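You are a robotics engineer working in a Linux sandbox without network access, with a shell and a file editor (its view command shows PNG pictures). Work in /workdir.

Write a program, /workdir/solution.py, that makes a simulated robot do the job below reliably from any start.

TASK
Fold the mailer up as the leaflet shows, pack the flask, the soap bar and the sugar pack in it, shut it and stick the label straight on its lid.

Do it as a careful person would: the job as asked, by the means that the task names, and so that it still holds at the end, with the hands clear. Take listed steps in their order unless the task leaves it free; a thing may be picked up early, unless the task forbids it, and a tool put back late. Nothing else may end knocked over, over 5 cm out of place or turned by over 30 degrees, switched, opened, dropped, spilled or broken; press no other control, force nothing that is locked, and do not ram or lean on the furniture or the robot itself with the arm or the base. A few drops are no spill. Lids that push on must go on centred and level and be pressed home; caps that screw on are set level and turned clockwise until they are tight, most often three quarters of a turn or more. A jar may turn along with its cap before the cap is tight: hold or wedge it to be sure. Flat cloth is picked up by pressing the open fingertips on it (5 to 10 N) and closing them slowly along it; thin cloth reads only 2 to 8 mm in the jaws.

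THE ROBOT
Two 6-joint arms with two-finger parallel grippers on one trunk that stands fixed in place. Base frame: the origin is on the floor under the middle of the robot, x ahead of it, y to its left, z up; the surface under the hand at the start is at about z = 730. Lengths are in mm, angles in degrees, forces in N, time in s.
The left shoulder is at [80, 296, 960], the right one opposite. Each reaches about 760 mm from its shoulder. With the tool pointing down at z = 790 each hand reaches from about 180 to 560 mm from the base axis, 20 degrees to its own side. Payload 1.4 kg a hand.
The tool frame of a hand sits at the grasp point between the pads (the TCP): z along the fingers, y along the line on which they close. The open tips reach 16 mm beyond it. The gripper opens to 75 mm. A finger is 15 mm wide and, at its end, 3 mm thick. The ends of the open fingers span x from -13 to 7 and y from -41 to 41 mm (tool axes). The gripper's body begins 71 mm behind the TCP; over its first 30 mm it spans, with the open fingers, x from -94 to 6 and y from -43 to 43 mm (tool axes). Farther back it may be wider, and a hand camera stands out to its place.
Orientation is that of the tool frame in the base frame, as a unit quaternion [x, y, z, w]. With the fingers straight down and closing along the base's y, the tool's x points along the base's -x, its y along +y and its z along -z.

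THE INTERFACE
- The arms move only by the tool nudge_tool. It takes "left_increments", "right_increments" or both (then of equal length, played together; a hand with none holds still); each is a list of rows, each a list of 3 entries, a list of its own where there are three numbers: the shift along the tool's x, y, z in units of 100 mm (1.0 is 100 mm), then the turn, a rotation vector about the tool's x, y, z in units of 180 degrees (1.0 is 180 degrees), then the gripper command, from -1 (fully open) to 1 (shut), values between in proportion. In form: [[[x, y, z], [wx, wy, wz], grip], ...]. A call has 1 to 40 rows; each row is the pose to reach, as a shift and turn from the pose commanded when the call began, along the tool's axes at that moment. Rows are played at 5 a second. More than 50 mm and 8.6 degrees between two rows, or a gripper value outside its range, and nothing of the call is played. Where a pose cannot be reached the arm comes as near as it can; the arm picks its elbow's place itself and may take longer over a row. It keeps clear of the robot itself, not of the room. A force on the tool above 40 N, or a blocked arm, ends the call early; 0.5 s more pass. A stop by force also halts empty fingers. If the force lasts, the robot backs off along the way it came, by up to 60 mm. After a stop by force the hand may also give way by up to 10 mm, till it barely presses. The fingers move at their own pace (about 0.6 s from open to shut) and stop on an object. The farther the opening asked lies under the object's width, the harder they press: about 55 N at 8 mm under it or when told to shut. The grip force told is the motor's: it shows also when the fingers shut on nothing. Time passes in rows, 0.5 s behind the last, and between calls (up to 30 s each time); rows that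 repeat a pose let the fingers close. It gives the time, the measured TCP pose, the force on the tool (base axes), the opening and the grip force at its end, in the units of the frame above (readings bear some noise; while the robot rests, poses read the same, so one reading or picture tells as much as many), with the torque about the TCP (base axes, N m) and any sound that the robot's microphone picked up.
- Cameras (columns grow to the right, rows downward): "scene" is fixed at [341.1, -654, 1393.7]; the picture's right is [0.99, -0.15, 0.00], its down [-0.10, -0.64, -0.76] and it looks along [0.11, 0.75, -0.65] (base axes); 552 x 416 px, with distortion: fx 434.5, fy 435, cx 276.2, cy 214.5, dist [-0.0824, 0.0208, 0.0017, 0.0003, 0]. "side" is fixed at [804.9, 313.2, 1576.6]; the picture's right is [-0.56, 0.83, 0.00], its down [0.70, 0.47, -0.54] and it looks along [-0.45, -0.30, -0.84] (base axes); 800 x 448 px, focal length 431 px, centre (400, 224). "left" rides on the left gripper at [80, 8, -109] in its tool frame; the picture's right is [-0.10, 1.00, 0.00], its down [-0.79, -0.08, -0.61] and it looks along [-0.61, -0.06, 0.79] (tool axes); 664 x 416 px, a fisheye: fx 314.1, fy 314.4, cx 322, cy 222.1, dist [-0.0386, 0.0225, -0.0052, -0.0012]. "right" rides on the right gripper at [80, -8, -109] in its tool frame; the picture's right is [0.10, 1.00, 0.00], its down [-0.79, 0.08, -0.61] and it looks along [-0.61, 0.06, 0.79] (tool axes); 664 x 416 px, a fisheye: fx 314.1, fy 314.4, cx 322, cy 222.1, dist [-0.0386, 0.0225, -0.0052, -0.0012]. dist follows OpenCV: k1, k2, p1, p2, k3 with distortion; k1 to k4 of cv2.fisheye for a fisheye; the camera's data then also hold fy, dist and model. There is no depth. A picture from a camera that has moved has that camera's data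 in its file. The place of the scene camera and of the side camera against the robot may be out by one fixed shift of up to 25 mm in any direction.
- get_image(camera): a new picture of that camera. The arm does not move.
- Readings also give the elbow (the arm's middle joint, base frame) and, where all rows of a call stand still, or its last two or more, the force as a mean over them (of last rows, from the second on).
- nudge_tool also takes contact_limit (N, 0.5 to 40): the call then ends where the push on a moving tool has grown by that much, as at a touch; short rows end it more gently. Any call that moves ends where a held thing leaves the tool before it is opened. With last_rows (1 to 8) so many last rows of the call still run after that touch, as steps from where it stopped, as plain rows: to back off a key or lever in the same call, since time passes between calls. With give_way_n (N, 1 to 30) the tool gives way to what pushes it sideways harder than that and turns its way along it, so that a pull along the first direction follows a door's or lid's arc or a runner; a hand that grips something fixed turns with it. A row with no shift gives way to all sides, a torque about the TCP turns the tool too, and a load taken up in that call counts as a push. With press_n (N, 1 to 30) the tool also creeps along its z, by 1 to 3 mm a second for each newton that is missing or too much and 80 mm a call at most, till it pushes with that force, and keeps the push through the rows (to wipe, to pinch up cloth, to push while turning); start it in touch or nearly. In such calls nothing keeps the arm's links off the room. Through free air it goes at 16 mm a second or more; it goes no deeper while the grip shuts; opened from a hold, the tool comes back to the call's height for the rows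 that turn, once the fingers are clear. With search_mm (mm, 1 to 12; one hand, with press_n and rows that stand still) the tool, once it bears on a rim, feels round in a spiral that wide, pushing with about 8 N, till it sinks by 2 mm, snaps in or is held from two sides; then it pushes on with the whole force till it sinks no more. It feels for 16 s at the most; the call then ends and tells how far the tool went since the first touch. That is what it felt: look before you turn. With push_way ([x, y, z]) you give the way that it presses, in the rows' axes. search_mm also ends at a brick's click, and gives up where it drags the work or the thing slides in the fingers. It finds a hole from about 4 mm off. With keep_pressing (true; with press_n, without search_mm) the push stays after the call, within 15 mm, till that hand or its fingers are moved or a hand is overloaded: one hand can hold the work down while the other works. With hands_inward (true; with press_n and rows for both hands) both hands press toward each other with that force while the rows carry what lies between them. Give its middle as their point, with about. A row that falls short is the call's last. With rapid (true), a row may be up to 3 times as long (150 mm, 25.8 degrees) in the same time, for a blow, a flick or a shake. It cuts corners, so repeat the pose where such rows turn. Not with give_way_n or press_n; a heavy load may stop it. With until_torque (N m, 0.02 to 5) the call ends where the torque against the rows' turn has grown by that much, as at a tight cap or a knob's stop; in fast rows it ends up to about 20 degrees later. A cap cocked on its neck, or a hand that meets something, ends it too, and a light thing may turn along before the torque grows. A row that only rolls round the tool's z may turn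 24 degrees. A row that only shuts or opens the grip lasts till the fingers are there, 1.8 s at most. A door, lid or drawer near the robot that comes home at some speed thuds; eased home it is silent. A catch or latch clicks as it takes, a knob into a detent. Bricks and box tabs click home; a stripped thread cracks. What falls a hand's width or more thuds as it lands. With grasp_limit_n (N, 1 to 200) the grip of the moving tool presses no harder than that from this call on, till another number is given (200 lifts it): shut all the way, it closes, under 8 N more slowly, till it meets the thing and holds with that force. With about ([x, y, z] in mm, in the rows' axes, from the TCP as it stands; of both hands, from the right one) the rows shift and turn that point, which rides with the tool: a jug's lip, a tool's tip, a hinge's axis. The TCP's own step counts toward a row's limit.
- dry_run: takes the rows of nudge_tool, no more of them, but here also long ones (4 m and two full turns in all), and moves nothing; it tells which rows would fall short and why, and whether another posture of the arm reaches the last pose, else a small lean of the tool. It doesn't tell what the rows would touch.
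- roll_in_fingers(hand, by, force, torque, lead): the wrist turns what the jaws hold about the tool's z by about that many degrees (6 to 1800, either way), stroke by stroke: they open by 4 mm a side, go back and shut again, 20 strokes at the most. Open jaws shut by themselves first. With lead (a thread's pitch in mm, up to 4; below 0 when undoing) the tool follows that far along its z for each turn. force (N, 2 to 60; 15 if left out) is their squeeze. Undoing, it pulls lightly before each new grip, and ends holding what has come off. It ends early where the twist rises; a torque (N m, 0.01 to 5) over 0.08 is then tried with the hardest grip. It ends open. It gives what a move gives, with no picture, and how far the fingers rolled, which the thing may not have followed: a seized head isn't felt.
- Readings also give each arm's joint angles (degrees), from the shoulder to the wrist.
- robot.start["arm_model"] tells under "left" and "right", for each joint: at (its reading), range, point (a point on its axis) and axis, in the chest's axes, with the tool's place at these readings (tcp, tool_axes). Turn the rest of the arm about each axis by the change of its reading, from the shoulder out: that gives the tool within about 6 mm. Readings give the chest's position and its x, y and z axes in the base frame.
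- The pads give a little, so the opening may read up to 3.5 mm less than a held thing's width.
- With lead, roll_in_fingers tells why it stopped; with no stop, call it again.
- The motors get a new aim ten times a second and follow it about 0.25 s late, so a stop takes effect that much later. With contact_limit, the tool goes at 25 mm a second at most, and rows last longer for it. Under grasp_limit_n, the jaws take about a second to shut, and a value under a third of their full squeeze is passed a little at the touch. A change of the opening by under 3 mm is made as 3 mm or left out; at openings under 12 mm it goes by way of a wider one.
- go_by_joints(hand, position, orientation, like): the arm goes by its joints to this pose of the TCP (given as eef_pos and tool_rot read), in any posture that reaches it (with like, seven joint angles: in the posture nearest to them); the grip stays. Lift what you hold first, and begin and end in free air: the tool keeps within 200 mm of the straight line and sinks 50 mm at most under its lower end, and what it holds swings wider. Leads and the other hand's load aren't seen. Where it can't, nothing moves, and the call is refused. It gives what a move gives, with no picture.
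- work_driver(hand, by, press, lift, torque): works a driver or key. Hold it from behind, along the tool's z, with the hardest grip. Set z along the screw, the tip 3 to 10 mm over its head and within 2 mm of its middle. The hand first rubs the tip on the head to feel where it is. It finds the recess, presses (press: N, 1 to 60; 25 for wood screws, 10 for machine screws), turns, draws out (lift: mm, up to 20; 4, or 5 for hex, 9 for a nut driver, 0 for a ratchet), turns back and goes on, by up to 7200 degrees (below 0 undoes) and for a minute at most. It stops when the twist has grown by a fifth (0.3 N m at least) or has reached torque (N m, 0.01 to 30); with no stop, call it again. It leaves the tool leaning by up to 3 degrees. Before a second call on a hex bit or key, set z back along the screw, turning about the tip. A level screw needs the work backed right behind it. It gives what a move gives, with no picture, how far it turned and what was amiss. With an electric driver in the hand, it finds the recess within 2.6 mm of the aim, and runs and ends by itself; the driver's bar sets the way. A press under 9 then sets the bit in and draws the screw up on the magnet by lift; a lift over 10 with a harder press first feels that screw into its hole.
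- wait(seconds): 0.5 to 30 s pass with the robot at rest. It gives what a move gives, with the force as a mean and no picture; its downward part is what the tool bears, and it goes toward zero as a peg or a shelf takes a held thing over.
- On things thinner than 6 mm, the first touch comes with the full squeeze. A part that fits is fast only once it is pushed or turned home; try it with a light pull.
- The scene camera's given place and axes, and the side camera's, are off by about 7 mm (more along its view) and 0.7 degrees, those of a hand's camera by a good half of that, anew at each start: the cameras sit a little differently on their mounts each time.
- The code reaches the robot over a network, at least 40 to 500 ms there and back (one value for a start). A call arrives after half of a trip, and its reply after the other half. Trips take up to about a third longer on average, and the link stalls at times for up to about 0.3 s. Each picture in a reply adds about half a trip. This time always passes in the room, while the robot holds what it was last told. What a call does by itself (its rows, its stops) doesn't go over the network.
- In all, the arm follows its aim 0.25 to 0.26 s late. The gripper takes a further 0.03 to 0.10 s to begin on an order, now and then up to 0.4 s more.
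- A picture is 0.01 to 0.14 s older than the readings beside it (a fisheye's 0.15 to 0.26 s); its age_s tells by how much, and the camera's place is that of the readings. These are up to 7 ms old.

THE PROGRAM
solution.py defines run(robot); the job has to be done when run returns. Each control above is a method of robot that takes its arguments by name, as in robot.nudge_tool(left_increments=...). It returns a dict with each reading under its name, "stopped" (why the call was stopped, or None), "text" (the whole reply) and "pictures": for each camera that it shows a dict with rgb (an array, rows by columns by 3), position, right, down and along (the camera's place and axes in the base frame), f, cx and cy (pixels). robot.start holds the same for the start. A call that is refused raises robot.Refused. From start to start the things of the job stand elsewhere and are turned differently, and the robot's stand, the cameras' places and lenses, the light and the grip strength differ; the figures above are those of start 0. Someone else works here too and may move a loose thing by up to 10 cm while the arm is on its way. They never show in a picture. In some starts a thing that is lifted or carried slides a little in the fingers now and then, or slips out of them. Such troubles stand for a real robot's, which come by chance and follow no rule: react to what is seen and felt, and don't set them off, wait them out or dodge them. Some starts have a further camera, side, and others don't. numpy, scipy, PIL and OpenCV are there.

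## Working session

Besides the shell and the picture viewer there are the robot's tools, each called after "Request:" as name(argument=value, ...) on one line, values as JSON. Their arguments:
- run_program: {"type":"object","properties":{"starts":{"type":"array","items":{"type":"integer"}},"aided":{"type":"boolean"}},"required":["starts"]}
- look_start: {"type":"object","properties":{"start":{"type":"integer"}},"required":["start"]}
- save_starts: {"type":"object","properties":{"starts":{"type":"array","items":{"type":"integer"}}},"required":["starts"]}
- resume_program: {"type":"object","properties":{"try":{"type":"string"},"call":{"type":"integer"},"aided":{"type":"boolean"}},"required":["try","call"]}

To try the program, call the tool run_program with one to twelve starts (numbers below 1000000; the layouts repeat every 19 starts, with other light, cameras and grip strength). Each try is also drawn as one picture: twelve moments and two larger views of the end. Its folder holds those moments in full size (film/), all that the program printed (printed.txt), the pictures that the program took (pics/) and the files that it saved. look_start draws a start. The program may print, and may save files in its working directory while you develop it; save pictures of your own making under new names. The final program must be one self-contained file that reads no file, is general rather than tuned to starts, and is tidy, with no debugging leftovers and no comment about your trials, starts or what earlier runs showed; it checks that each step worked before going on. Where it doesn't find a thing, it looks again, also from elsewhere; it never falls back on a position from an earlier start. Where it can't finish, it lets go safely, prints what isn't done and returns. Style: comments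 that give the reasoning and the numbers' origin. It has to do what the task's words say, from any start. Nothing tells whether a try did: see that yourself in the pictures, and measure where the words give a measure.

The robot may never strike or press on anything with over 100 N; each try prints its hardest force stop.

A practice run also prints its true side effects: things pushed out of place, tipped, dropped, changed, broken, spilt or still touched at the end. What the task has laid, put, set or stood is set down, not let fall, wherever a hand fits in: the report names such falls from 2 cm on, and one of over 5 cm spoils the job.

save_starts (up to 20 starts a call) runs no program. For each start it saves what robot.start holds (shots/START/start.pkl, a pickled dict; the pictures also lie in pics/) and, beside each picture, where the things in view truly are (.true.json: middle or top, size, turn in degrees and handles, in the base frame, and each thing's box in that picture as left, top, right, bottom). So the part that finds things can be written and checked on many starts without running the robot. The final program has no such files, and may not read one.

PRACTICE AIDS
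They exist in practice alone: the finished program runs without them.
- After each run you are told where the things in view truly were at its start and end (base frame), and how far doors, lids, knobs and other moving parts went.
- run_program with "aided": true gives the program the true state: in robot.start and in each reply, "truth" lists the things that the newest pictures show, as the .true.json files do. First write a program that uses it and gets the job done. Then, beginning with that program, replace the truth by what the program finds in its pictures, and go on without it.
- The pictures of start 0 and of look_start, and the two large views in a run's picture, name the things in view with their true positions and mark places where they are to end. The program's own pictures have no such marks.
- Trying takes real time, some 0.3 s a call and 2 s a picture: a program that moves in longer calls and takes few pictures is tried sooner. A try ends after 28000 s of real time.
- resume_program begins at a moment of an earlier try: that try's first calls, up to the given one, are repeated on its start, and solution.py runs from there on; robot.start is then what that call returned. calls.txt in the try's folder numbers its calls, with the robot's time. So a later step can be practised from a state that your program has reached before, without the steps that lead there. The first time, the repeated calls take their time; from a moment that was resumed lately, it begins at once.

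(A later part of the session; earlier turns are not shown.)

```bash
cd /workdir && cat tools/build.py; cat src/base.py src/cam.py src/model.py src/arm.py; sed -n '1,65p;88,130p' src/shape.py
```

```text
import sys,glob,pickle,base64,zlib
from where import folder
parts=open('/workdir/src/ORDER').read().split()
s=''.join(open(f'/workdir/src/{n}.py').read() for n in parts)
s+='\nN0 = 0\nSTATE = None\n'
if len(sys.argv)>2:
    f=folder(sys.argv[2])+f'/mark_{sys.argv[3]}.pkl'; raw=open(f,'rb').read()
    n=pickle.loads(raw)[0]; print('resume',f.split('/')[-2],'call',n)
    s+=f'N0 = {n}\nSTATE = {base64.b64encode(zlib.compress(raw))!r}\n'
s+=open('/workdir/src/dev.py').read()+open('/workdir/exp/common.py').read()+open(f'/workdir/exp/{sys.argv[1]}.py').read()
compile(s,'solution.py','exec'); open('/workdir/solution.py','w').write(s)
import contextlib
import copy
import re

import cv2
import numpy as np
from scipy.ndimage import gaussian_filter1d
from scipy.optimize import least_squares
from scipy.spatial import cKDTree
from scipy.spatial.distance import cdist
from scipy.spatial.transform import Rotation

HANDS = ('left', 'right')
TABLE = 730.0
TIP = np.array([0, 0, 16.0])           # between the fingers' ends, in the tool frame
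DOWN = np.diag([-1.0, 1.0, -1.0])      # tool pointing down, camera towards the robot


class Failure(Exception):
    """A step could not be done or did not hold."""


# ---------------------------------------------------------------- geometry

def from_rotvec(w):
    return cv2.Rodrigues(np.asarray(w, float))[0]


def rotvec(R):
    return Rotation.from_matrix(R).as_rotvec()


def rot(axis, deg):
    return from_rotvec(np.eye(3)['xyz'.index(axis)] * np.radians(deg))


def pose(p=(0, 0, 0), R=None):
    T = np.eye(4)
    T[:3, 3] = p
    if R is not None:
        T[:3, :3] = R
    return T


def twist(v):
    """A small pose from a shift (mm) and a rotation vector (degrees)."""
    return pose(v[:3], from_rotvec(np.radians(v[3:])))


def untwist(T):
    return np.r_[T[:3, 3], np.degrees(rotvec(T[:3, :3]))]


def turn_about(point, axis, deg):
    R = from_rotvec(np.asarray(axis, float) * np.radians(deg))
    return pose(point - R @ point, R)


def inv(T):
    return pose(-T[:3, :3].T @ T[:3, 3], T[:3, :3].T)


def apply(T, pts):
    return np.asarray(pts, float) @ T[:3, :3].T + T[:3, 3]


def unit(v):
    v = np.asarray(v, float)
    return v / (np.linalg.norm(v, axis=-1, keepdims=True) + 1e-12)


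def between(A, B, t):
    R = A[:3, :3] @ from_rotvec(t * rotvec(A[:3, :3].T @ B[:3, :3]))
    return pose(A[:3, 3] + t * (B[:3, 3] - A[:3, 3]), R)


def gap(A, B):
    """Distance (mm) and angle (degrees) between two poses."""
    cosine = (np.trace(A[:3, :3].T @ B[:3, :3]) - 1) / 2
    return np.linalg.norm(A[:3, 3] - B[:3, 3]), np.degrees(np.arccos(np.clip(cosine, -1, 1)))


def yaw(T):
    return np.degrees(np.arctan2(T[1, 0], T[0, 0]))


def wrap(deg):
    return (deg + 180) % 360 - 180


def cos(deg):
    return np.cos(np.radians(deg))


def sin(deg):
    return np.sin(np.radians(deg))


def upright(bearing, pitch=0.0, lean=0.0):
    """A hand's orientation. Its camera side points to this bearing (0 is x) and is
    lowered by pitch; lean then tips the whole hand about that bearing, to the right as seen along it."""
    return rot('z', bearing) @ rot('x', lean) @ rot('y', pitch) @ np.diag([1.0, -1.0, -1.0])


class Picture:
    """One camera picture with its lens; T is the camera's pose (x right, y down, z along)."""

    def __init__(self, name, data):
        self.name = name
        self.rgb = np.ascontiguousarray(data['rgb'])
        self.f = np.array([data['f'], data.get('fy', data['f'])], float)
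        self.c = np.array([data['cx'], data['cy']], float)
        self.model = data.get('model', 'pinhole')
        self.dist = np.array(data.get('dist', np.zeros(5)), float)
        axes = np.array([data['right'], data['down'], data['along']], float).T
        self.given = pose(data['position'], Rotation.from_matrix(axes).as_matrix())
        self.T = self.given
        self.size = np.array(self.rgb.shape[1::-1])

    def pixels(self, pts):
        """Pixels of points given in the camera's frame, and which of them fall in the picture."""
        x, y, z = np.moveaxis(pts, -1, 0)
        k = self.dist
        if self.model == 'fisheye':
            r = np.hypot(x, y) + 1e-9
            t = np.arctan2(r, z)
            ok = t < 1.08
            t2 = np.minimum(t, 1.5) ** 2
            s = t * (1 + t2 * (k[0] + t2 * (k[1] + t2 * (k[2] + t2 * k[3])))) / r
            uv = np.stack([x * s, y * s], -1)
        else:
            ok = z > 10
            x, y = x / np.maximum(z, 10), y / np.maximum(z, 10)
            r2 = np.minimum(x * x + y * y, 1.5)
            s = 1 + r2 * (k[0] + r2 * (k[1] + r2 * k[4]))
            uv = np.stack([x * s + 2 * k[2] * x * y + k[3] * (r2 + 2 * x * x),
                           y * s + k[2] * (r2 + 2 * y * y) + 2 * k[3] * x * y], -1)
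        uv = uv * self.f + self.c
        return uv, ok & np.all((uv >= 0) & (uv <= self.size - 1), -1)

    def project(self, pts, T=None):
        return self.pixels(apply(inv(self.T if T is None else T), pts))

    def rays(self, uv):
        """Unit rays, in the camera's frame, through these pixels."""
        d = (np.asarray(uv, float) - self.c) / self.f
        k = self.dist
        if self.model == 'fisheye':
            r = np.linalg.norm(d, axis=-1) + 1e-9
            t = r.copy()
            for _ in range(6):
                t2 = t * t
                t = r / (1 + t2 * (k[0] + t2 * (k[1] + t2 * (k[2] + t2 * k[3]))))
            return np.concatenate([d * (np.sin(t) / r)[..., None], np.cos(t)[..., None]], -1)
        p = np.concatenate([d, np.ones(d.shape[:-1] + (1,))], -1)
        for _ in range(6):
            p[..., :2] -= ((self.pixels(p * 100)[0] - self.c) / self.f - d)
        return p / np.linalg.norm(p, axis=-1, keepdims=True)

    def on_plane(self, uv, z):
        """Where the rays through these pixels meet the level plane at height z."""
        d = self.rays(uv) @ self.T[:3, :3].T
        return self.T[:3, 3] + d * ((z - self.T[2, 3]) / np.minimum(d[..., 2:], -1e-3))

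    def sample(self, pts, image=None):
        """The picture's colours at a grid of base-frame points, and which of them it shows."""
        uv, ok = self.project(pts)
        uv = uv.astype(np.float32)
        return cv2.remap(self.rgb if image is None else image, uv[..., 0], uv[..., 1], cv2.INTER_LINEAR), ok


# ---------------------------------------------------------------- the mailer
# Mailer frame: origin under the middle of the floor panel, X to the right, Y to the back, Z up.
# Outlines are those of the flat blank in mm, measured in rectified close-up pictures.

CARD = 3.0


class Panel:
    """A rigid piece of the blank, hinged to its parent along a crease."""

    def __init__(self, parent, at, out, outline):
        self.parent = parent
        self.out = np.array([*out, 0.0])                 # from the crease into the panel
        self.at = self.out * at + [0, 0, CARD / 2]       # a point on the crease
        self.axis = np.cross(self.out, [0, 0, 1.0])      # a positive turn raises the panel
        self.outline = np.array(outline, float)
        if cv2.contourArea(self.outline.astype(np.float32), True) < 0:
            self.outline = self.outline[::-1]


def make_panels():
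    def across(half):
        return half + [(-x, y) for x, y in half[::-1]]

    def along(half):
        return half + [(x, -y) for x, y in half[::-1]]

    panels = {
        'floor': Panel(None, 0, (0, 1), across([(103.3, -59), (103.3, 59)])),
        'front': Panel('floor', 59, (0, -1), across([(100.7, -59), (100.7, -122), (11, -122), (7.7, -114.3), (1, -111.1)])),
        'back': Panel('floor', 59, (0, 1), across([(100.7, 59), (100.7, 122)])),
        'lid': Panel('back', 122, (0, 1), across([(93.2, 122), (93.2, 237.3)])),
        'tuck': Panel('lid', 237.3, (0, 1), across([(88.3, 237.3), (88.3, 274.8), (85.6, 284.7), (78.4, 292), (68.4, 294.6)])),
    }
    ear = [(100.7, 62.3), (151.3, 62.3), (155.3, 66.2), (155.3, 104.2), (130.4, 118), (100.7, 119.8)]
    wing = [(93.2, 125), (99.2, 125.5), (111.1, 130.4), (129, 147.3), (146.6, 173.1), (146.6, 211.5), (93.2, 230.6)]
    for side, s in (('left', -1), ('right', 1)):
        for name, parent, at, outline in (
                ('front ear', 'front', 99.9, [(x, -y) for x, y in ear]),
                ('back ear', 'back', 99.9, ear),
                ('wing', 'lid', 92.1, wing),
                ('outer', 'floor', 103.3, along([(103.3, 60.5), (166.3, 60.5)])),
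                ('top', side + ' outer', 166.3, along([(166.3, 56.5), (173.1, 56.4)])),
                ('inner', side + ' top', 173.1, along([(173.1, 56.4), (235, 53.4)]))):
            panels[side + ' ' + name] = Panel(parent, at, (s, 0), [(s * x, y) for x, y in outline])
    return panels


PANELS = make_panels()
CREASES = list(PANELS)[1:]
SLOTS = [[(sx * x, sy * y) for x, y in ((95, 18.6), (95, 43.4), (99.5, 43.4), (99.5, 18.6))]
         for sx in (-1, 1) for sy in (-1, 1)]


def panel_poses(M, angles):
    """Where each panel's flat outline has got to, for the mailer's pose and its crease angles."""
    poses = {'floor': M}
    for name in CREASES:
        p = PANELS[name]
        poses[name] = poses[p.parent] @ turn_about(p.at, p.axis, angles.get(name, 0.0))
    return poses


def inside(polygon, pts):
    """Even-odd test of many points against one polygon."""
    x, y = pts[..., 0], pts[..., 1]
    result = np.zeros(x.shape, bool)
    for (x0, y0), (x1, y1) in zip(polygon, np.roll(polygon, -1, 0)):
        if y0 != y1:
            result ^= ((y0 > y) != (y1 > y)) & (x < x0 + (y - y0) * (x1 - x0) / (y1 - y0))
    return result


def make_edges(step=4.0):
    """Points along all panel borders: panel number, place, outward normal."""
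    rows = []
    for k, (name, panel) in enumerate(PANELS.items()):
        loops = [panel.outline]
        if name == 'floor':
            loops += [Panel(None, 0, (0, 1), slot).outline[::-1] for slot in SLOTS]
        for loop in loops:
            for a, b in zip(loop, np.roll(loop, -1, 0)):
                length = np.linalg.norm(b - a)
                d = (b - a) / length
                if length > 4:
                    n = max(int(length / step), 1)
                    rows += [[k, *(a + (b - a) * (i + 0.5) / n), d[1], -d[0]] for i in range(n)]
    rows = np.array(rows)
    return rows[:, 0].astype(int), rows[:, 1:3], rows[:, 3:5]


def make_rim(outline, step=25):
    """Points round a panel, close enough together for the fisheye's bent lines."""
    return np.vstack([np.linspace([*a, CARD / 2], [*b, CARD / 2], int(np.linalg.norm(b - a) / step) + 1, endpoint=False)
                      for a, b in zip(outline, np.roll(outline, -1, 0))])


EDGE_PANEL, EDGE_AT, EDGE_OUT = make_edges()
RIMS = {name: make_rim(panel.outline) for name, panel in PANELS.items()}


def first_hit(poses, eye, pts):
    """For rays from the eye through pts: how far off the nearest panel is met, and which (-1: none)."""
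    rays = unit(pts - eye)
    best = np.full(len(pts), np.inf)
    which = np.full(len(pts), -1)
    for k, (name, panel) in enumerate(PANELS.items()):
        T = poses[name]
        e = (eye - T[:3, 3]) @ T[:3, :3]
        d = rays @ T[:3, :3]
        t = ((CARD if e[2] > CARD / 2 else 0) - e[2]) / np.where(np.abs(d[:, 2]) < 1e-9, 1e-9, d[:, 2])
        at = e[:2] + d[:, :2] * t[:, None]
        hit = (t > 0) & (t < best) & inside(panel.outline, at)
        if name == 'floor':
            hit &= ~inside(SLOTS[-1], np.abs(at))
        best[hit], which[hit] = t[hit], k
    return best, which


# ---------------------------------------------------------------- the arms

# What lies between a motor reading and the true pose of hand and camera: name, number of values,
# their spread. The task gives "some millimetres and mostly 2 to 6 degrees" for their sum.
ARM_ERRORS = (('zero', 6, (1.5, 1.5, 1.5, 3, 3, 3)),     # joint zeros, degrees
              ('gain', 6, 0.7),                          # degrees per radian of travel
              ('sag', 6, (0.01, 0.05, 0.1, 0.6, 0.6, 0.01)),   # degrees per N m of gravity
              ('play', 6, 0.07),                         # degrees behind the motor, beyond 0.1
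              ('foot', 6, (6, 6, 4, 0.8, 0.8, 0.01)),    # the arm's mount on the trunk
              ('links', 4, 1.2),                         # mm
              ('mount', 6, (3, 3, 4, 0.4, 0.4, 0.4)))    # the camera on the hand
STIFFNESS = np.array([80, 80, 80, 10, 10, 10])            # N m per radian, from force against lag
STRAIGHT = np.array([0, 0, 90, 0, 90, 0.0])               # upper arm upright, the rest pointing ahead
ARM_SPREAD = np.concatenate([np.broadcast_to(s, n) for _, n, s in ARM_ERRORS])
ARM_SPLIT = np.cumsum([n for _, n, _ in ARM_ERRORS])[:-1]


class Arm:
    """Kinematics of one arm, and what it was last told and last read."""
    USED = [0, 1, 3, 4, 5, 6]       # the model's third joint is a dummy

    def __init__(self, start, hand):
        self.hand = hand
        model = start['arm_model'][hand]
        chest = np.array(start['chest position'], float)
        self.at = np.array(model['at'])[self.USED]
        self.range = np.array(model['range'])[self.USED]
        self.point = np.array(model['point'])[self.USED] + chest
        self.axis = unit(np.array(model['axis'])[self.USED])
        self.home = pose(model['tcp'] + chest, Rotation.from_matrix(np.array(model['tool_axes']).T).as_matrix())
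        self.lens = inv(self.home) @ Picture(hand, start['pictures'][hand]).given
        self.errors = np.zeros(len(ARM_SPREAD))
        self.q = self.at.copy()             # motor readings
        self.told = self.at.copy()          # the command, as joint angles
        self.adrift = True                  # the command is only roughly known
        self.goal = self.at.copy()          # where the last move was meant to end
        self.way = np.zeros(6)              # which way each joint last ran
        # How far each joint stays behind its command, running backwards and forwards (degrees).
        self.lag = np.array([[0.45, 1.55, 1.05, 0.75, 0.78, 0.7], [0.45, 1.25, 0.75, 0.75, 0.78, 0.7]])
        self.opening = self.width = 75.0
        self.squeeze = 0.0
        self.push = np.zeros(6)             # the part of the command that only makes force
        self.load = np.zeros((0, 3))        # points of what the hand carries, in the tool frame
        self.straight = self.chain(STRAIGHT)

    def chain(self, q):
        T = np.eye(4)
        points, axes = np.empty((6, 3)), np.empty((6, 3))
        for j in range(6):
            points[j] = T[:3, :3] @ self.point[j] + T[:3, 3]
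            axes[j] = T[:3, :3] @ self.axis[j]
            T = T @ turn_about(self.point[j], self.axis[j], q[j] - self.at[j])
        return T @ self.home, points, axes

    def read_pose(self, q):
        """The pose that the robot itself reckons for these joint angles."""
        return self.chain(q)[0]

    def true_pose(self, q=None, way=None, errors=None):
        q = self.q if q is None else q
        way = self.way if way is None else way
        zero, gain, sag, play, foot, links, _ = np.split(self.errors if errors is None else errors, ARM_SPLIT)
        T, p, a = self.chain(q)
        # Rough link weights (N) are enough: they only shape the sag, whose size is fitted.
        weights = np.array([0, 12, 10, 4.5, 4, 7.5])
        centres = np.array([p[0], (p[1] + p[2]) / 2, (p[2] + p[3]) / 2, p[4], p[5], apply(T, [-38, 0, -100])])
        arms = (np.cumsum((weights[:, None] * centres)[::-1], 0)[::-1] - np.cumsum(weights[::-1])[::-1, None] * p) / 1000
        torque = arms[:, 0] * a[:, 1] - arms[:, 1] * a[:, 0]
        T, p, a = self.chain(q + zero + gain * np.radians(q - self.at) + sag * torque - (0.1 + play) * way)
        T[:3, 3] += links[:3] @ unit(p[2:5] - p[1:4]) + links[3] * a[1]
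        return pose(p[0]) @ twist(foot) @ pose(-p[0]) @ T

    def camera(self, q=None, way=None, errors=None):
        errors = self.errors if errors is None else errors
        return self.true_pose(q, way, errors) @ self.lens @ twist(errors[-6:])

    def give(self, q, force, point):
        """How far the command has to lie beyond q (degrees) for this point of the tool to exert this force."""
        T, p, a = self.chain(q)
        return np.degrees(np.cross(a, apply(T, point) - p) @ force / 1000 / STIFFNESS)

    def inverse(self, T):
        """Joint angles of the faultless arm for pose T, in closed form: a turning base, three
        parallel joints, and two wrist joints whose axes cross."""
        T0, p, a = self.straight
        wrist = np.array([p[4, 0], p[4, 1], p[5, 2]])
        w = apply(T, apply(inv(T0), wrist)) - p[0]
        bearing = np.degrees(np.arctan2(w[1], w[0]))
        R = rot('z', -bearing) @ T[:3, :3] @ T0[:3, :3].T
        dip, swing = np.arctan2(-R[2, 0], R[0, 0]), np.arcsin(np.clip(R[1, 0], -1, 1))
        roll = np.arctan2(-R[1, 2], R[1, 1])
        # In the arm's plane, as complex numbers: forwards is real, upwards imaginary.
        upper, fore, last = [complex(d[0], d[2]) for d in (p[2] - p[1], p[3] - p[2], wrist - p[3])]
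        to = complex(np.hypot(w[0], w[1]) - (p[1, 0] - p[0, 0]), w[2] - (p[1, 2] - p[0, 2])) - last * np.exp(-1j * dip)
        cosine = (abs(to) ** 2 - abs(upper) ** 2 - abs(fore) ** 2) / (2 * abs(upper * fore))
        bend = np.arccos(np.clip(cosine, -1, 1)) - np.clip(3 * (cosine - 1), 0, 1)      # out of reach: the elbow bends back
        elbow = bend - np.angle(upper / fore)
        shoulder = np.angle((upper + fore * np.exp(-1j * elbow)) / to)
        q = np.degrees([np.radians(bearing) * a[0, 2], shoulder, elbow, dip - shoulder - elbow, swing * a[4, 2], roll * a[5, 0]])
        return wrap(q) + STRAIGHT

    def solve(self, T, rounds=3):
        """Motor angles that truly give pose T; they may lie beyond the joints' ranges."""
        wanted = self.inverse(T)
        q = wanted - self.errors[:6]
        for _ in range(max(rounds, int(q[2] < 50)) if self.leeway(q) > -10 else 0):      # a stretched elbow magnifies small errors
            q = q + wrap(wanted - self.inverse(self.true_pose(q, 0)))
        return q

    def leeway(self, q):
        """Degrees to the nearest joint limit, less the friction lead; the elbow is straight at 14."""
        return min((q - self.range[:, 0]).min() - 2, (self.range[:, 1] - q).min() - 2, q[2] - 24)

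    def take_reading(self, reply):
        q = np.array(reply[self.hand + '_joint angles'], float)[self.USED]
        self.way = np.clip(self.way + (q - self.q) / 0.15, -1, 1)
        self.q = q
        self.width = reply[self.hand + '_grip_width']
        self.squeeze = reply[self.hand + '_grip_force']
        self.force = np.array(reply[self.hand + '_force'], float)


# ---------------------------------------------------------------- the room that an arm takes

def lattice(corners, step):
    """Points all over the skin of the solid whose eight corners are given, as a 2 x 2 x 2 array."""
    corners = np.reshape(corners, (2, 2, 2, 3)).astype(float)
    counts = [int(np.linalg.norm(np.diff(corners, axis=k), axis=-1).max() / step) + 2 for k in range(3)]
    u, v, w = [np.c_[1 - t, t] for t in (np.linspace(0, 1, n) for n in counts)]
    points = np.einsum('ai,bj,ck,ijkd->abcd', u, v, w, corners)
    skin = np.ones(counts, bool)
    skin[1:-1, 1:-1, 1:-1] = False
    return points[skin]


def slab(a, b, step):
    """The solid between two rectangles, each given as z, x from, x to, y from, y to."""
    return lattice([[x, y, z] for z, x0, x1, y0, y1 in (a, b) for x in (x0, x1) for y in (y0, y1)], step)


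def finger(step):
    """One finger with its pad at y = 0 (tool axes); measured in the hands' pictures of each other."""
    sections = ((16, -6, 6, 0, 2.5), (-2, -20, 6, 0, 5.5), (-36, -55, 7, 0, 19), (-55, -90, 7, 0, 27))
    return np.vstack([slab(a, b, step * k) for a, b, k in zip(sections, sections[1:], (1, 1.6, 2.2))])


def both(points, opening):
    return np.vstack([(points + [0, opening / 2, 0]) * [1, side, 1] for side in (-1, 1)])


FINGER, ROUGH_FINGER = finger(2.5), finger(9)
PALM = slab((-60, -94, 6, -40, 40), (-85, -94, 6, -43, 43), 18)
UPPER_ARM = 10              # balls
STAND = 150, 886            # the front and the top of the robot's own stand
GUARDS = 14, 35, 16         # the robot keeps an arm this far from its stand and from the other arm, and a hand from its shoulder


def rod(a, b, radius):
    n = int(np.linalg.norm(np.subtract(a, b)) / max(radius * 0.7, 8)) + 2
    return np.linspace([*a, radius], [*b, radius], n)


def balls(arm, q, opening):
    """The arm as balls (x, y, z, radius), from the fingers to the shoulder, where its motors read it to be."""
    tool, p, axes = arm.chain(q)
    eye = arm.lens[:3, 3]
    hand = np.vstack([np.pad(np.vstack([both(ROUGH_FINGER, opening), PALM, arm.load]), ((0, 0), (0, 1))),
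                      rod([-44, 0, -100], [-44, 0, -170], 30), rod([-20, 0, -125], eye + [0, 0, -14], 6),
                      rod(eye + [5, 0, -7], eye + [8, 0, -11], 16)])
    hand[:, :3] = apply(tool, hand[:, :3])
    wrist = apply(tool, [-44, 0, -166])
    along = unit(p[3] - p[2])
    knuckle = p[2] + 55 * along + 50 * np.cross(along, axes[2])       # the forearm is cranked upwards
    return np.vstack([hand, rod(wrist, p[4] + unit(p[4] - wrist) * 8, 42), rod(p[4], p[3], 34),
                      rod(p[3], knuckle, 38), rod(knuckle, p[2], 42), np.linspace([*p[2], 42], [*p[1], 42], UPPER_ARM)])


def placed(arm, q, opening, T=None):
    """The arm's balls where the motors read them, and where they truly are."""
    read = balls(arm, q, opening)
    T, true = arm.true_pose(q, 0) if T is None else T, read.copy()
    true[:-UPPER_ARM, :3] = apply(T @ inv(arm.read_pose(q)), read[:-UPPER_ARM, :3])
    return read, true



class Block:
    """Something that stands on the table: a pose, and its lowest and highest corner in that frame."""

    def __init__(self, T, bounds):
        self.T, (self.low, self.high) = T, np.array(bounds, float)

    def skin(self):
        (x0, y0, z0), (x1, y1, z1) = self.low, self.high
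        return slab((z0, x0, x1, y0, y1), (z1, x0, x1, y0, y1), 15)

    def distance(self, points):
        points = apply(inv(self.T), points)
        beyond = np.maximum(points - self.high, [*self.low[:2], -np.inf] - points)     # there is no room underneath
        return np.linalg.norm(np.maximum(beyond, 0), axis=-1) + np.minimum(beyond.max(-1), 0)


def make_grids(step=9):
    grids = {}
    for k, (name, panel) in enumerate(PANELS.items()):
        low, high = panel.outline.min(0), panel.outline.max(0)
        grid = np.mgrid[low[0] + 2:high[0]:step, low[1] + 2:high[1]:step].reshape(2, -1).T
        grid = np.vstack([grid[inside(panel.outline, grid)], EDGE_AT[EDGE_PANEL == k]])
        grids[name] = np.c_[grid, np.full(len(grid), CARD / 2)]
    return grids


GRIDS = make_grids()


def card_points(M, angles, names=PANELS):
    poses = panel_poses(M, angles)
    return np.vstack([apply(poses[name], GRIDS[name]) for name in names])
```

```bash
cd /workdir && sed -n '1,138p' src/fold.py; sed -n '/# -* the lid/,$p' src/fold.py; sed -n '/def lower_tip/,$p' src/pack.py
```

```text
# ---------------------------------------------------------------- folding

SIDES = {'left': -1, 'right': 1}        # the sign of the mailer's X
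# A side's angles (outer wall, top strip, inner wall, front ear, back ear) when it is rolled, and when it has sprung open again.
ROLLED = (89.6, 80.4, 98.9, 89.5, 89.5)
SPRUNG = (52, 48, 66, 99, 92)
HINGE = (0, 59, 62)                     # of the lid, on the finished box


def side_angles(side, angles):
    return dict(zip([f'{side} {part}' for part in ('outer', 'top', 'inner', 'front ear', 'back ear')], angles))


def sprung(peak):
    """The angle at which a crease comes to rest after it has been folded this far (measured on this card)."""
    return max(0.62 * (peak - 14), 0)


class Folder(Bot):
    """The steps that fold the blank."""

    def at(self, p, R, point=TIP):
        """The hand's pose with this point of the tool at p; p and R are in the mailer's frame."""
        return self.tracker.M @ pose(p, R) @ pose(-np.asarray(point, float))

    def dwell(self):
        """A crease takes its full set in about ten seconds."""
        self.read(self.robot.wait(seconds=12))

    def against(self, name, angles, spot, R):
        """The pose in which the shut fingers just touch a panel's outer face, their tips at this spot of it."""
        P = panel_poses(self.tracker.M, {**self.tracker.angles, **angles})[name]
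        T = pose(apply(P, [*spot, 0]), self.tracker.M[:3, :3] @ R) @ pose(-TIP)
        points = apply(inv(P) @ T, both(FINGER, 0))
        return pose(-points[inside(PANELS[name].outline, points), 2].max() * P[:3, 2]) @ T

    # ------------------------------------------------------------ one hand folds a panel that lies on the table

    def prise_pose(self, name, along, way, pitch, behind, tilt, opening, height=2):
        """The inner fingertip on the parent panel, `behind` the crease, with the hand tilted about it."""
        panel = PANELS[name]
        R = upright(np.degrees(np.arctan2(*way * panel.axis[1::-1])), pitch, way * tilt)
        tip = [5 if pitch else 0, -np.sign(R[:, 1] @ panel.out) * opening / 2, 16]
        return self.at(panel.at * [1, 1, 0] - behind * panel.out + along * panel.axis + height * UP, R, tip), tip

    def prise_plan(self, name, peak, tilt, tighter=0):
        """Where the inner finger stands, and the steps of one pass: tilt, jaw opening there, and how much less is asked."""
        panel, rest = PANELS[name], max(self.tracker.angles[name], 0)
        length = ((panel.outline - panel.at[:2]) @ panel.out[:2]).max()
        # The jaws open 75 mm; 5 mm are left beside the edge. The panel stops where its edge meets the inner pad.
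        behind = max(min(70 - length * cos(rest), length * cos(180 - peak + tilt) / cos(tilt) + 3), 7)
        peak = min(peak, 180 + tilt - np.degrees(np.arccos(behind * cos(tilt) / length)))
        shut = (CARD + behind * sin(peak)) / sin(180 - peak + tilt)
        edge, high = behind + length * cos(rest), length * sin(rest)
        # Under about 36 degrees to the jaws' line the edge sticks to the pad and is lifted by the tilt alone;
        # beyond that it slides up the pad as the jaws close.
        if rest > 36:
            # The tilt comes before the closing: near the crease the outer tip would need so much force that the inner one slid.
            wide = behind * cos(tilt) + np.sqrt(max((0.7 * length) ** 2 - (behind * sin(tilt)) ** 2, 0))
            steps = [(0, min(edge, behind + 14), 0), (tilt, wide, 0), (tilt, shut, 0)]
        else:
            rise = min(high + behind * sin(tilt), length)
            slant = np.degrees(np.arcsin(rise / length))
            # The squeeze makes the inner finger slide. It must not get past the crease, or the whole blank is lifted.
            squeeze = 18 if rest > 12 else behind - 1 + tighter
            steps = [(0 if rest > 8 else -3, edge, min(squeeze, 18)), (tilt, behind * cos(tilt) + length * cos(slant) - 2, min(squeeze, 14))]
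            if slant > 38 and peak > tilt + slant:
                steps.append((tilt, shut, 0))
            else:
                peak = tilt + slant
        return behind, steps, peak

    # Tilt and pitch of the hand, and the best rating that they get: with less of either it takes more passes.
    PRISES = {(45, 30): 1, (38, 30): 0.45, (38, 15): 0.35, (30, 30): 0.3, (30, 15): 0.2, (30, 0): 0.1}

    def prise_options(self, name):
        middle = (PANELS[name].outline @ PANELS[name].axis[:2]).mean()
        alongs = {'front': (55, -55, 85, -85, 28, -28), 'left inner': (0, 8, -8), 'right inner': (0, 8, -8)}
        return [(hand, along, way, pitch, tilt) for tilt, pitch in self.PRISES
                for hand in (HANDS[::-1] if 'right' in name else HANDS)
                for along in alongs.get(name, [np.sign(middle) * 86]) for way in (1, -1)]

    def rate_prise(self, name, peak, card, hand, along, way, pitch, tilt):
        worth = self.PRISES[tilt, pitch]
        if worth <= self.to_beat:
            return worth
        behind, steps, _ = self.prise_plan(name, peak, tilt)
        keys = []
        for angle, width, height in ((0, 75, 2), (*steps[-1][:2], 2), (0, 75, 80)):
            T, tip = self.prise_pose(name, along, way, pitch, behind, angle, width, height)
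            keys.append((T, width, tip if height == 2 else None))
        return min(worth, self.rate(hand, keys, cards=[card] * 3))

    def prise(self, name, peak, tighter=0, outwards=0):
        """One pass: press the parent panel with one fingertip and bring the panel up with the other finger."""
        card = self.card({name: 0})
        hand, along, way, pitch, tilt = self.choose(
            self.prise_options(name), lambda *option: self.rate_prise(name, peak, card, *option), f'the {name} panel')
        behind, steps, peak = self.prise_plan(name, peak, tilt, tighter)
        press = PRESS * (1.4 if name == 'front' and self.tracker.angles[name] < 12 else 1)      # a long crease, not yet broken

        def place(*state):
            return self.prise_pose(name, along, way, pitch, behind - outwards, *state)

        self.park(other(hand))
        self.approach(hand, lambda: place(0, 75, 80)[0], 75)
        T, tip = place(steps[0][0], 75)
        self.creep(hand, T, 36 * UP)
        self.go(hand, T, push=press, point=tip)
        for k, (angle, width, squeeze) in enumerate(steps):
            T, tip = place(angle, width)
            self.go(hand, T, opening=[width - squeeze], push=press, point=tip, grasp_limit_n=14,
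                    speed=10 if squeeze and k else 5, hold=1 if k else 5)
        self.dwell()
        T, tip = place(tilt / 2, 75)
        self.go(hand, place(tilt, max(width, 50))[0], T, opening=[max(width, 50), 75], push=PRESS / 2, point=tip, speed=8, hold=0)
        self.go(hand, place(10, 75, 10)[0], place(0, 75, 80)[0])
        self.look(hand, moved=8, changed={name: sprung(peak)})

    def fold_flat(self, name, least, peak):
        """Fold a panel, pass by pass, till it stays at the least angle or more. After a pass in vain
        the jaws close further or less far, and the fingers stand further out or in (mm)."""
        variants = [(0, 0), (3, 2), (-2, 0), (5, -3), (1, 4), (12, 0)]
        for _ in range(12):
            before = self.tracker.angles[name]
            if before >= least:
                return
            self.prise(name, peak, *variants[0])
            if self.tracker.angles[name] < max(before + 3, 5):
                variants.append(variants.pop(0))
            elif self.tracker.angles[name] > 12:
                variants.sort(key=any)
        raise Failure(f'the {name} panel does not stay up')

    # ------------------------------------------------------------ pinching a panel that stands

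    # ------------------------------------------------------------ the lid

    def lid_pose(self, spot, heading, flip, ahead=0):
        """As pinch_pose on the lid, but with the tips at the spot and the jaws' middle this far ahead of the card."""
        return self.pinch_pose('lid', spot, heading, flip) @ pose([0, flip * ahead, -8])

    def hold_lid(self, hand):
        """Pinch across a flat wing's crease, below the reach of the tuck flap."""
        s = SIDES[hand]

        def place(height, slope, flip):
            return self.lid_pose((s * 74, height), 90 + s * (90 + slope), flip)

        def rating(*option):
            return self.rate(hand, [(place(*option) @ pose([0, 0, -85]), 40), (place(*option), 40)], cards=[self.card()] * 2)

        option = self.choose([(160, 25, s), (168, 25, -s), (160, 15, s), (168, 40, -s)], rating, 'the lid')
        self.park(other(hand))
        self.pinch(hand, lambda: place(*option), back=85)

    # The front fingertip's way over a flap: how far beyond the crease and ahead of the lid it is (mm),
    # and its push in these two directions (N). The creases take about 0.3 and 0.1 N m.
    TUCK = ((70, 30, 0, 0), (38, 30, 0, 0), (25, 36, 0, 0), (10, 39, -2, 0), (0, 40, -4.5, 0), (-5, 40, -5.5, 0))
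    WING = ((72, -18, 0, 0), (42, -18, 0, 0), (41, 11, -1.2, 2.2), (36, 23, -1.7, 2.1), (28, 32, -2, 1.8), (18, 37, -2.3, 1.2),
            (0, 40, -2.5, 0), (-20, 35, -2.2, -1.3), (-38, 35, 0, 0))

    def fold_flap(self, hand, name, grips, way, peak=None, give=0):
        """One finger pushes a flap over and the jaws slide astride the fold; closing, they bring it to the peak angle.
        A grip is the place along the crease, and the fingers' heading and flip. The lid yields forwards by `give` mm per N."""
        panel, width, depth = PANELS[name], 44, 38

        def place(along, heading, flip, beyond, ahead, opening=width):
            slope = abs(np.tan(np.radians(heading))) if 'wing' in name else 0      # a wing is too narrow to be crossed aslant
            spot = panel.at + beyond * panel.out + (along + slope * beyond) * np.abs(panel.axis)
            return self.lid_pose(spot[:2], heading, flip, ahead - opening / 2)

        def rating(*grip):
            worth = 1 if grip[2] == SIDES[hand] else 0.35       # flipped, the wrist is nearly locked and the camera is behind the lid
            return min(worth, self.rate(hand, [(place(*grip, *way[k][:2]), width) for k in (0, 1, -1)], self.posture(other(hand)),
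                                        [self.card()] * 2 + [self.card({name: 140})]))

        grip = self.choose(grips, rating, f'the {name}')
        self.approach(hand, lambda: place(*grip, *way[0][:2]), width)
        lid = panel_poses(self.tracker.M, self.tracker.angles)['lid'][:3, :3]
        more = 0        # mm; a stiff crease holds the soft arm back, so the aim runs on by what the finger lacks
        for beyond, ahead, outwards, forwards in way[1:]:
            ahead += give * max(forwards, 0)
            self.go(hand, place(*grip, beyond, ahead + more * (forwards > 0)), speed=6, push=lid @ (outwards * panel.out + forwards * UP))
            lack = (place(*grip, beyond, ahead) - self.arms[hand].true_pose())[:3, 3] @ lid[:, 2]
            self.check(lack < 14 or not peak, f'the {name} does not give way')
            more = np.clip(more + lack, -4, 10)
        if peak:
            shut = CARD + depth * np.tan(np.radians(180 - peak))
            self.go(hand, place(*grip, -depth, shut - CARD / 2, shut), opening=[shut], speed=5, grasp_limit_n=200, hold=4)
        self.dwell()
        if peak:
            self.go(hand, place(*grip, -30, 65, 75), place(*grip, 25, 65, 75), opening=[75, 75], speed=8)
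        else:
            self.go(hand, place(*grip, 20, 38), place(*grip, 60, 34), speed=8)

    def turn_tuck(self, hand):
        """A push from behind would move the soft arms sooner than this long crease, so the flap is first turned in a pinch."""
        s = SIDES[hand]

        def place(pitch, angle):
            return self.pinch_pose('tuck', (s * 50, 275), -90 - s * pitch, s, {'tuck': angle})

        def rating(pitch):
            return self.rate(hand, [(place(pitch, 0) @ pose([0, 0, -65]), 40), (place(pitch, 80), 3)], self.posture(other(hand)))

        pitch, = self.choose([(55,), (45,), (35,)], rating, 'the tuck flap')
        self.pinch(hand, lambda: place(pitch, self.tracker.angles['tuck']))
        self.go(hand, *[place(pitch, angle) for angle in np.linspace(self.tracker.angles['tuck'], 80, 5)[1:]], speed=8)
        self.dwell()
        self.go(hand, place(pitch, 62), place(pitch, 46), speed=8)
        self.let_go(hand)
        self.look(hand, moved=4, changed={'tuck': 46})

    def fold_tuck(self, hand):
        s = SIDES[hand]
        self.fold_flap(hand, 'tuck', [(s * 50, -90 - s * pitch, s) for pitch in (40, 50, 60)], self.TUCK)
        self.look(hand, moved=4, changed={'tuck': 64, 'lid': 0}, spread=4)

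    def fold_wing(self, side, give):
        s = SIDES[side]
        grips = [(Y, 90 + s * (90 + slope), flip * s) for Y, slope, flip in ((170, 10, 1), (175, 20, 1), (180, 18, -1))]
        self.fold_flap(side, side + ' wing', grips, self.WING, 160, give)
        self.look(side, moved=4, changed={side + ' wing': 96, 'lid': 0}, spread=2, otherwise={side + ' wing': 12})

    # The angles of lid and tuck flap, the hand's lean towards the front, its opening, and its push to the back and upwards (N).
    NIP = ((7, 68, 0, 54, -0.4, -1), (8, 84, -3, 54, 0, -2.6), (8, 98, -6, 54, 0.7, -4.3), (8, 110, -9, 54, 1.7, -5.4),
           (9, 112, -9, 38, 1.6, -5.4))
    SHUT = ((19, 112, -9, 38, 0.8, -5), (32, 112, 2, 38, 1, -3.6), (45, 112, 14, 38, 1.1, -2.8), (58, 112, 26, 38, 1.2, -2.4),
            (67, 112, 34, 38, 1.2, -2.2))
    # A lid that has been down once rests at 53 degrees and no longer bears against the jaws; the push then has to aim at its hinge.
    SHUT_ANEW = ((58, 76, 14, 66, 1.4, -0.7), (56, 88, 16, 66, 3, -1), (52, 100, 18, 66, 4.4, -1.4), (50, 112, 18, 60, 5.4, -1.8),
                 (50, 112, 18, 40, 5.4, -1.8), (58, 112, 26, 40, 5.2, -1.4), (67, 112, 34, 40, 5, -1))

    def back_up(self, hand):
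        """Set the shut fingers against the back wall, just under the hinge."""
        def place(lean, pitch, Y=72, Z=48):
            return self.at((SIDES[hand] * 18, Y, Z), rot('x', lean) @ upright(-90 + SIDES[hand] * 90, pitch))

        def rating(*option):
            return self.rate(hand, [(place(*option, 90, 110), 0), (place(*option), 0)], cards=[self.card()] * 2)

        option = self.choose([(lean, pitch) for lean in (-25, -15, -5) for pitch in (50, 40, 60)], rating, 'the back wall')
        self.park(other(hand))
        self.approach(hand, lambda: place(*option, 90, 110), 0)
        self.go(hand, place(*option, 85))
        self.go(hand, place(*option, 65), speed=6, push=-1.5 * self.tracker.M[:3, 1])

    def shut(self, hand, steps):
        """Only the tuck flap's spring keeps the lid shut, so it is folded no further than it must be to pass the front wall.
        One fingertip pushes it down, the jaws nip the fold, and so they lead it into the box."""
        s = SIDES[hand]

        def jaws(pitch, lean, opening):
            """The hand's axes, and its front and back fingertip."""
            R = rot('x', lean) @ upright(-90 + s * 90, pitch)
            return R, *[[5, way * np.sign(R[1, 1]) * opening / 2, 16] for way in (-1, 1)]

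        def spot(name, beyond, lid, tuck=0):
            return apply(panel_poses(np.eye(4), {'back': 90, 'lid': lid, 'tuck': tuck})[name], [0, PANELS['tuck'].at[1] + beyond, 0])

        def place(pitch, lid, tuck, lean, opening):
            R, front, _ = jaws(pitch, lean, opening)
            return self.at(spot('tuck', 36, lid, tuck), R, front)

        def pressing(pitch, lid, lean):
            R, _, back = jaws(pitch, lean, 60)
            return self.at(spot('lid', -34, lid), R, back)

        def first(pitch):
            """With no steps, the flap is in already and the lid is only pressed."""
            angles = self.tracker.angles
            return place(pitch, angles['lid'], min(angles['tuck'], 78), 0, 54) if steps else pressing(pitch, 70, 30)

        def rating(pitch):
            return self.rate(hand, [(pose(30 * UP) @ first(pitch), 54)] + [(place(pitch, *step[:4]), 40) for step in steps[::3]],
                             self.posture(other(hand)))

        def felt(tip):
            """The lid's angle, if this fingertip rests on it."""
            _, Y, Z = apply(inv(self.tracker.M) @ self.arms[hand].true_pose(), tip) - HINGE
            return np.degrees(np.arctan2(-Y, Z))

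        pitch, = self.choose([(20,), (30,), (40,), (50,)], rating, 'the lid')
        self.approach(hand, lambda: pose(30 * UP) @ first(pitch), 54)
        self.creep(hand, first(pitch), 30 * UP)
        back = jaws(pitch, 0, 54)[2]
        ahead = 0       # degrees; a stiff crease holds the soft arm back, so the aim runs on by what the lid lacks
        for lid, tuck, lean, opening, *push in steps:
            _, front, back = jaws(pitch, lean, opening)
            self.go(hand, place(pitch, lid + ahead, tuck, lean, opening), opening=[opening], speed=6,
                    push=self.tracker.M[:3, :3] @ [0, *push], point=front, grasp_limit_n=200)
            if lid > 40 >= opening:
                ahead = np.clip(ahead + lid - felt(back), 0, 20)
        # The back fingertip takes over and presses the lid home, but not one that has slipped from the jaws: that would tip the box.
        for lid, lean, force in ((70 + ahead, 30, 2.5), (73 + ahead, -10, 3), (90, -10, 5), (90, -10, 10)):
            if felt(back) > 55:
                back = jaws(pitch, lean, 60)[2]
                self.go(hand, pressing(pitch, lid, lean), opening=[60], speed=6, push=-force * UP, point=back)
                self.park(other(hand))      # once the flap is let go, the box needs no backing
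        self.dwell()
        # A wing that has landed on an item holds the lid 15 mm up. That is hard to see from above, but the finger feels it.
        for aside in (3, -3, 3, -3):
            if 68 < felt(back) < 83:
                self.go(hand, self.here(hand), push=-3 * UP, point=back)
                self.go(hand, self.here(hand), push=self.tracker.M[:3, :3] @ [aside, 0, -14], point=back, hold=8)
        reached, T = felt(back), self.arms[hand].true_pose()
        self.go(hand, T, opening=[75])
        self.go(hand, pose((TABLE + 205 - T[2, 3]) * UP) @ T, speed=10)
        lid, tuck = (91, 88) if reached > 83 else (77, 99) if reached > 68 else (max(reached - 38, 0), 66)
        self.look(hand, 'scene', moved=8, changed={'lid': lid, 'tuck': tuck}, spread=1 if reached > 68 else 5, otherwise={'lid': 53, 'tuck': 66})
    def lower_tip(grip, opening):
        bearing, _, pitch = grip
        return np.array([5 * np.sign(pitch), cos(bearing) * opening / 2, 16])

    def peeling_path(self, grip):
        """The hand's poses and openings. The lower fingertip gets under the half of the label that stands out from the feeder, and
        lifts it about the peel bar (at Y = -2) into the pads' plane. Jaws that closed on it as it lies would wring it off the bar."""
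        bearing, lean, pitch = grip
        L, R, wide = self.things['label'].T, rot('x', lean) @ upright(bearing, pitch), min(31 / sin(lean), 75)
        steps = (-35, -18, wide), (-16, -18, wide), (-15, -2, 20), (-8, 5.5, 0)
        return [(L @ pose([0, Y, Z], R) @ pose(-self.lower_tip(grip, opening)), opening) for Y, Z, opening in steps]

    def laying_pose(self, grip, Y, Z, opening=0, lean=45):
        """The lower fingertip this far from where it holds the laid label."""
        bearing, _, pitch = grip
        R = rot('x', min(lean, 45 - abs(pitch) / 4)) @ upright(bearing, pitch)
        return self.at(self.LABEL_SPOT + [0, Y - 12, Z], R, self.lower_tip(grip, opening))

    def pinning_pose(self, grip, opening):
        """The hand leaning back a little, so that the upper fingertip stands on the laid label."""
        return self.laying_pose(grip, -opening * cos(8), opening * sin(8), opening, -8)

    def choose_label_grip(self):
        def rating(*grip):
            keys = self.peeling_path(grip)
            keys += [(pose(60 * UP) @ T, opening) for T, opening in keys[::3]]
            keys += [(self.laying_pose(grip, 7, 70), 0), (self.laying_pose(grip, 0, 3), 0),
                     (self.pinning_pose(grip, 0), 0), (self.pinning_pose(grip, 45), 45)]
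            return self.rate(nearer(self.things['label'].T), keys, cards=[card] * len(keys), but=['label'])

        card = self.card()
        return self.choose(self.LABEL_GRIPS, rating, 'the label')

    def take_label(self):
        """Pinch the label's free edge and peel it off the feeder."""
        self.locate('label')
        L, grip = self.things['label'].T, self.choose_label_grip()
        hand, (path, openings) = nearer(L), zip(*self.peeling_path(grip))
        self.travel(hand, pose(60 * UP) @ path[0], openings[0])
        self.verify(hand, 'label')
        self.creep(hand, path[0], 30 * UP)
        self.go(hand, *path, opening=openings, speed=3, grasp_limit_n=200, hold=4)
        self.go(hand, pose(28 * UP - 18 * L[:3, 1]) @ path[-1], speed=4)
        self.held = 'label', hand, grip
        self.go(hand, pose(60 * UP) @ path[-1])

    def lay_label(self, hand, grip):
        """Let the far edge touch first and lower the label on to the lid. It sticks to the lower finger and
        would swing about on it, so the upper one pins it down before the jaws open."""
        self.approach(hand, lambda: self.laying_pose(grip, 7, 70))
        self.creep(hand, self.laying_pose(grip, 7, 25), 30 * UP)
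        self.go(hand, self.laying_pose(grip, 2, 12), self.laying_pose(grip, 0, 4), speed=4)
        self.unload()
        self.go(hand, self.laying_pose(grip, 0, 3), push=-2.5 * UP)
        self.go(hand, self.laying_pose(grip, 0, 2, 0, 20), self.pinning_pose(grip, 0), push=-4 * UP, speed=6)
        for opening in (0, 45):
            self.go(hand, self.pinning_pose(grip, opening), opening=[opening], push=-7 * UP, speed=4, hold=4)
        self.go(hand, self.here(hand))
        self.go(hand, self.laying_pose(grip, -45, 30, 45, 15), speed=8)

    def find_label(self, hand):
        """The label's pose on the lid."""
        for slants in ((10, 30, 45), (35, 45)):
            picture = self.peer(hand, apply(self.tracker.M, self.LABEL_SPOT), 190, slants)
            self.look(hand)
            score, T = find(picture, LOOKS['label'][1:], self.tracker.M @ pose(self.LABEL_SPOT), 60, CARD_COLOUR)
            if score > 0.7:
                return square_up(picture, T)
        raise Failure('the label is not to be seen on the lid')

    def press_label(self, L):
        """Press the label down all over, a fingertip's width at a time. Rubbing would drag the box along."""
        spots = [(X * way, Y) for Y, way in ((0, 1), (-16, -1), (16, 1)) for X in (0, 17, 34, -17, -34)]

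        def place(bearing, pitch, spot):
            return L @ pose([*spot, 0], upright(bearing, pitch)) @ pose([-5 * np.sign(pitch), 0, -16])

        def rating(hand, *touch):
            corners = [place(*touch, (X, Y)) for X in (-34, 34) for Y in (-16, 16)]
            return self.rate(hand, [(T, 0, TIP) for T in corners] + [(pose(30 * UP) @ T, 0) for T in corners])

        hand, *touch = self.choose([(hand, bearing, pitch) for pitch in (0, 20, 40) for hand in (nearer(L), other(nearer(L)))
                                    for bearing in (-90, 0, 180, 90)], rating, 'the laid label')
        self.park(other(hand))
        self.travel(hand, pose(30 * UP) @ place(*touch, spots[0]), 0)
        for spot in spots:
            T = place(*touch, spot)
            self.go(hand, pose(15 * UP) @ T, T, speed=8)
            self.go(hand, T, push=-7 * UP)
            self.go(hand, T, pose(15 * UP) @ T, speed=5)
```

```bash
cd /workdir && ls && wc -l src/*.py && cat tools/build.py && cat tools/ed.py
```

```text
exp
old
pics
runs
shots
solution.py
src
start0
tools
v
   122 src/arm.py
   102 src/base.py
   345 src/bot.py
    67 src/cam.py
    70 src/dev.py
   117 src/find.py
   649 src/fold.py
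   353 src/job.py
   119 src/model.py
   430 src/pack.py
   120 src/shape.py
   265 src/track.py
  2759 total
import sys,glob,pickle,base64,zlib
from where import folder
parts=open('/workdir/src/ORDER').read().split()
s=''.join(open(f'/workdir/src/{n}.py').read() for n in parts)
s+='\nN0 = 0\nSTATE = None\n'
if len(sys.argv)>2:
    f=folder(sys.argv[2])+f'/mark_{sys.argv[3]}.pkl'; raw=open(f,'rb').read()
    n=pickle.loads(raw)[0]; print('resume',f.split('/')[-2],'call',n)
    s+=f'N0 = {n}\nSTATE = {base64.b64encode(zlib.compress(raw))!r}\n'
s+=open('/workdir/src/dev.py').read()+open('/workdir/exp/common.py').read()+open(f'/workdir/exp/{sys.argv[1]}.py').read()
compile(s,'solution.py','exec'); open('/workdir/solution.py','w').write(s)
def sub(f,a,b,n=1):
    f=f if '/' in f else f'/workdir/src/{f}.py'
    s=open(f).read(); assert s.count(a)==n or (n==0 and a in s),(f,a,s.count(a)); open(f,'w').write(s.replace(a,b))
def put(f,start,end,new):
    """replace from `start` up to (not including) `end` (None: the file's end)"""
    f=f if '/' in f else f'/workdir/src/{f}.py'
    s=open(f).read(); assert s.count(start)==1,(start,s.count(start)); a=s.index(start); b=len(s) if end is None else s.index(end,a+1); open(f,'w').write(s[:a]+new+s[b:])
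```

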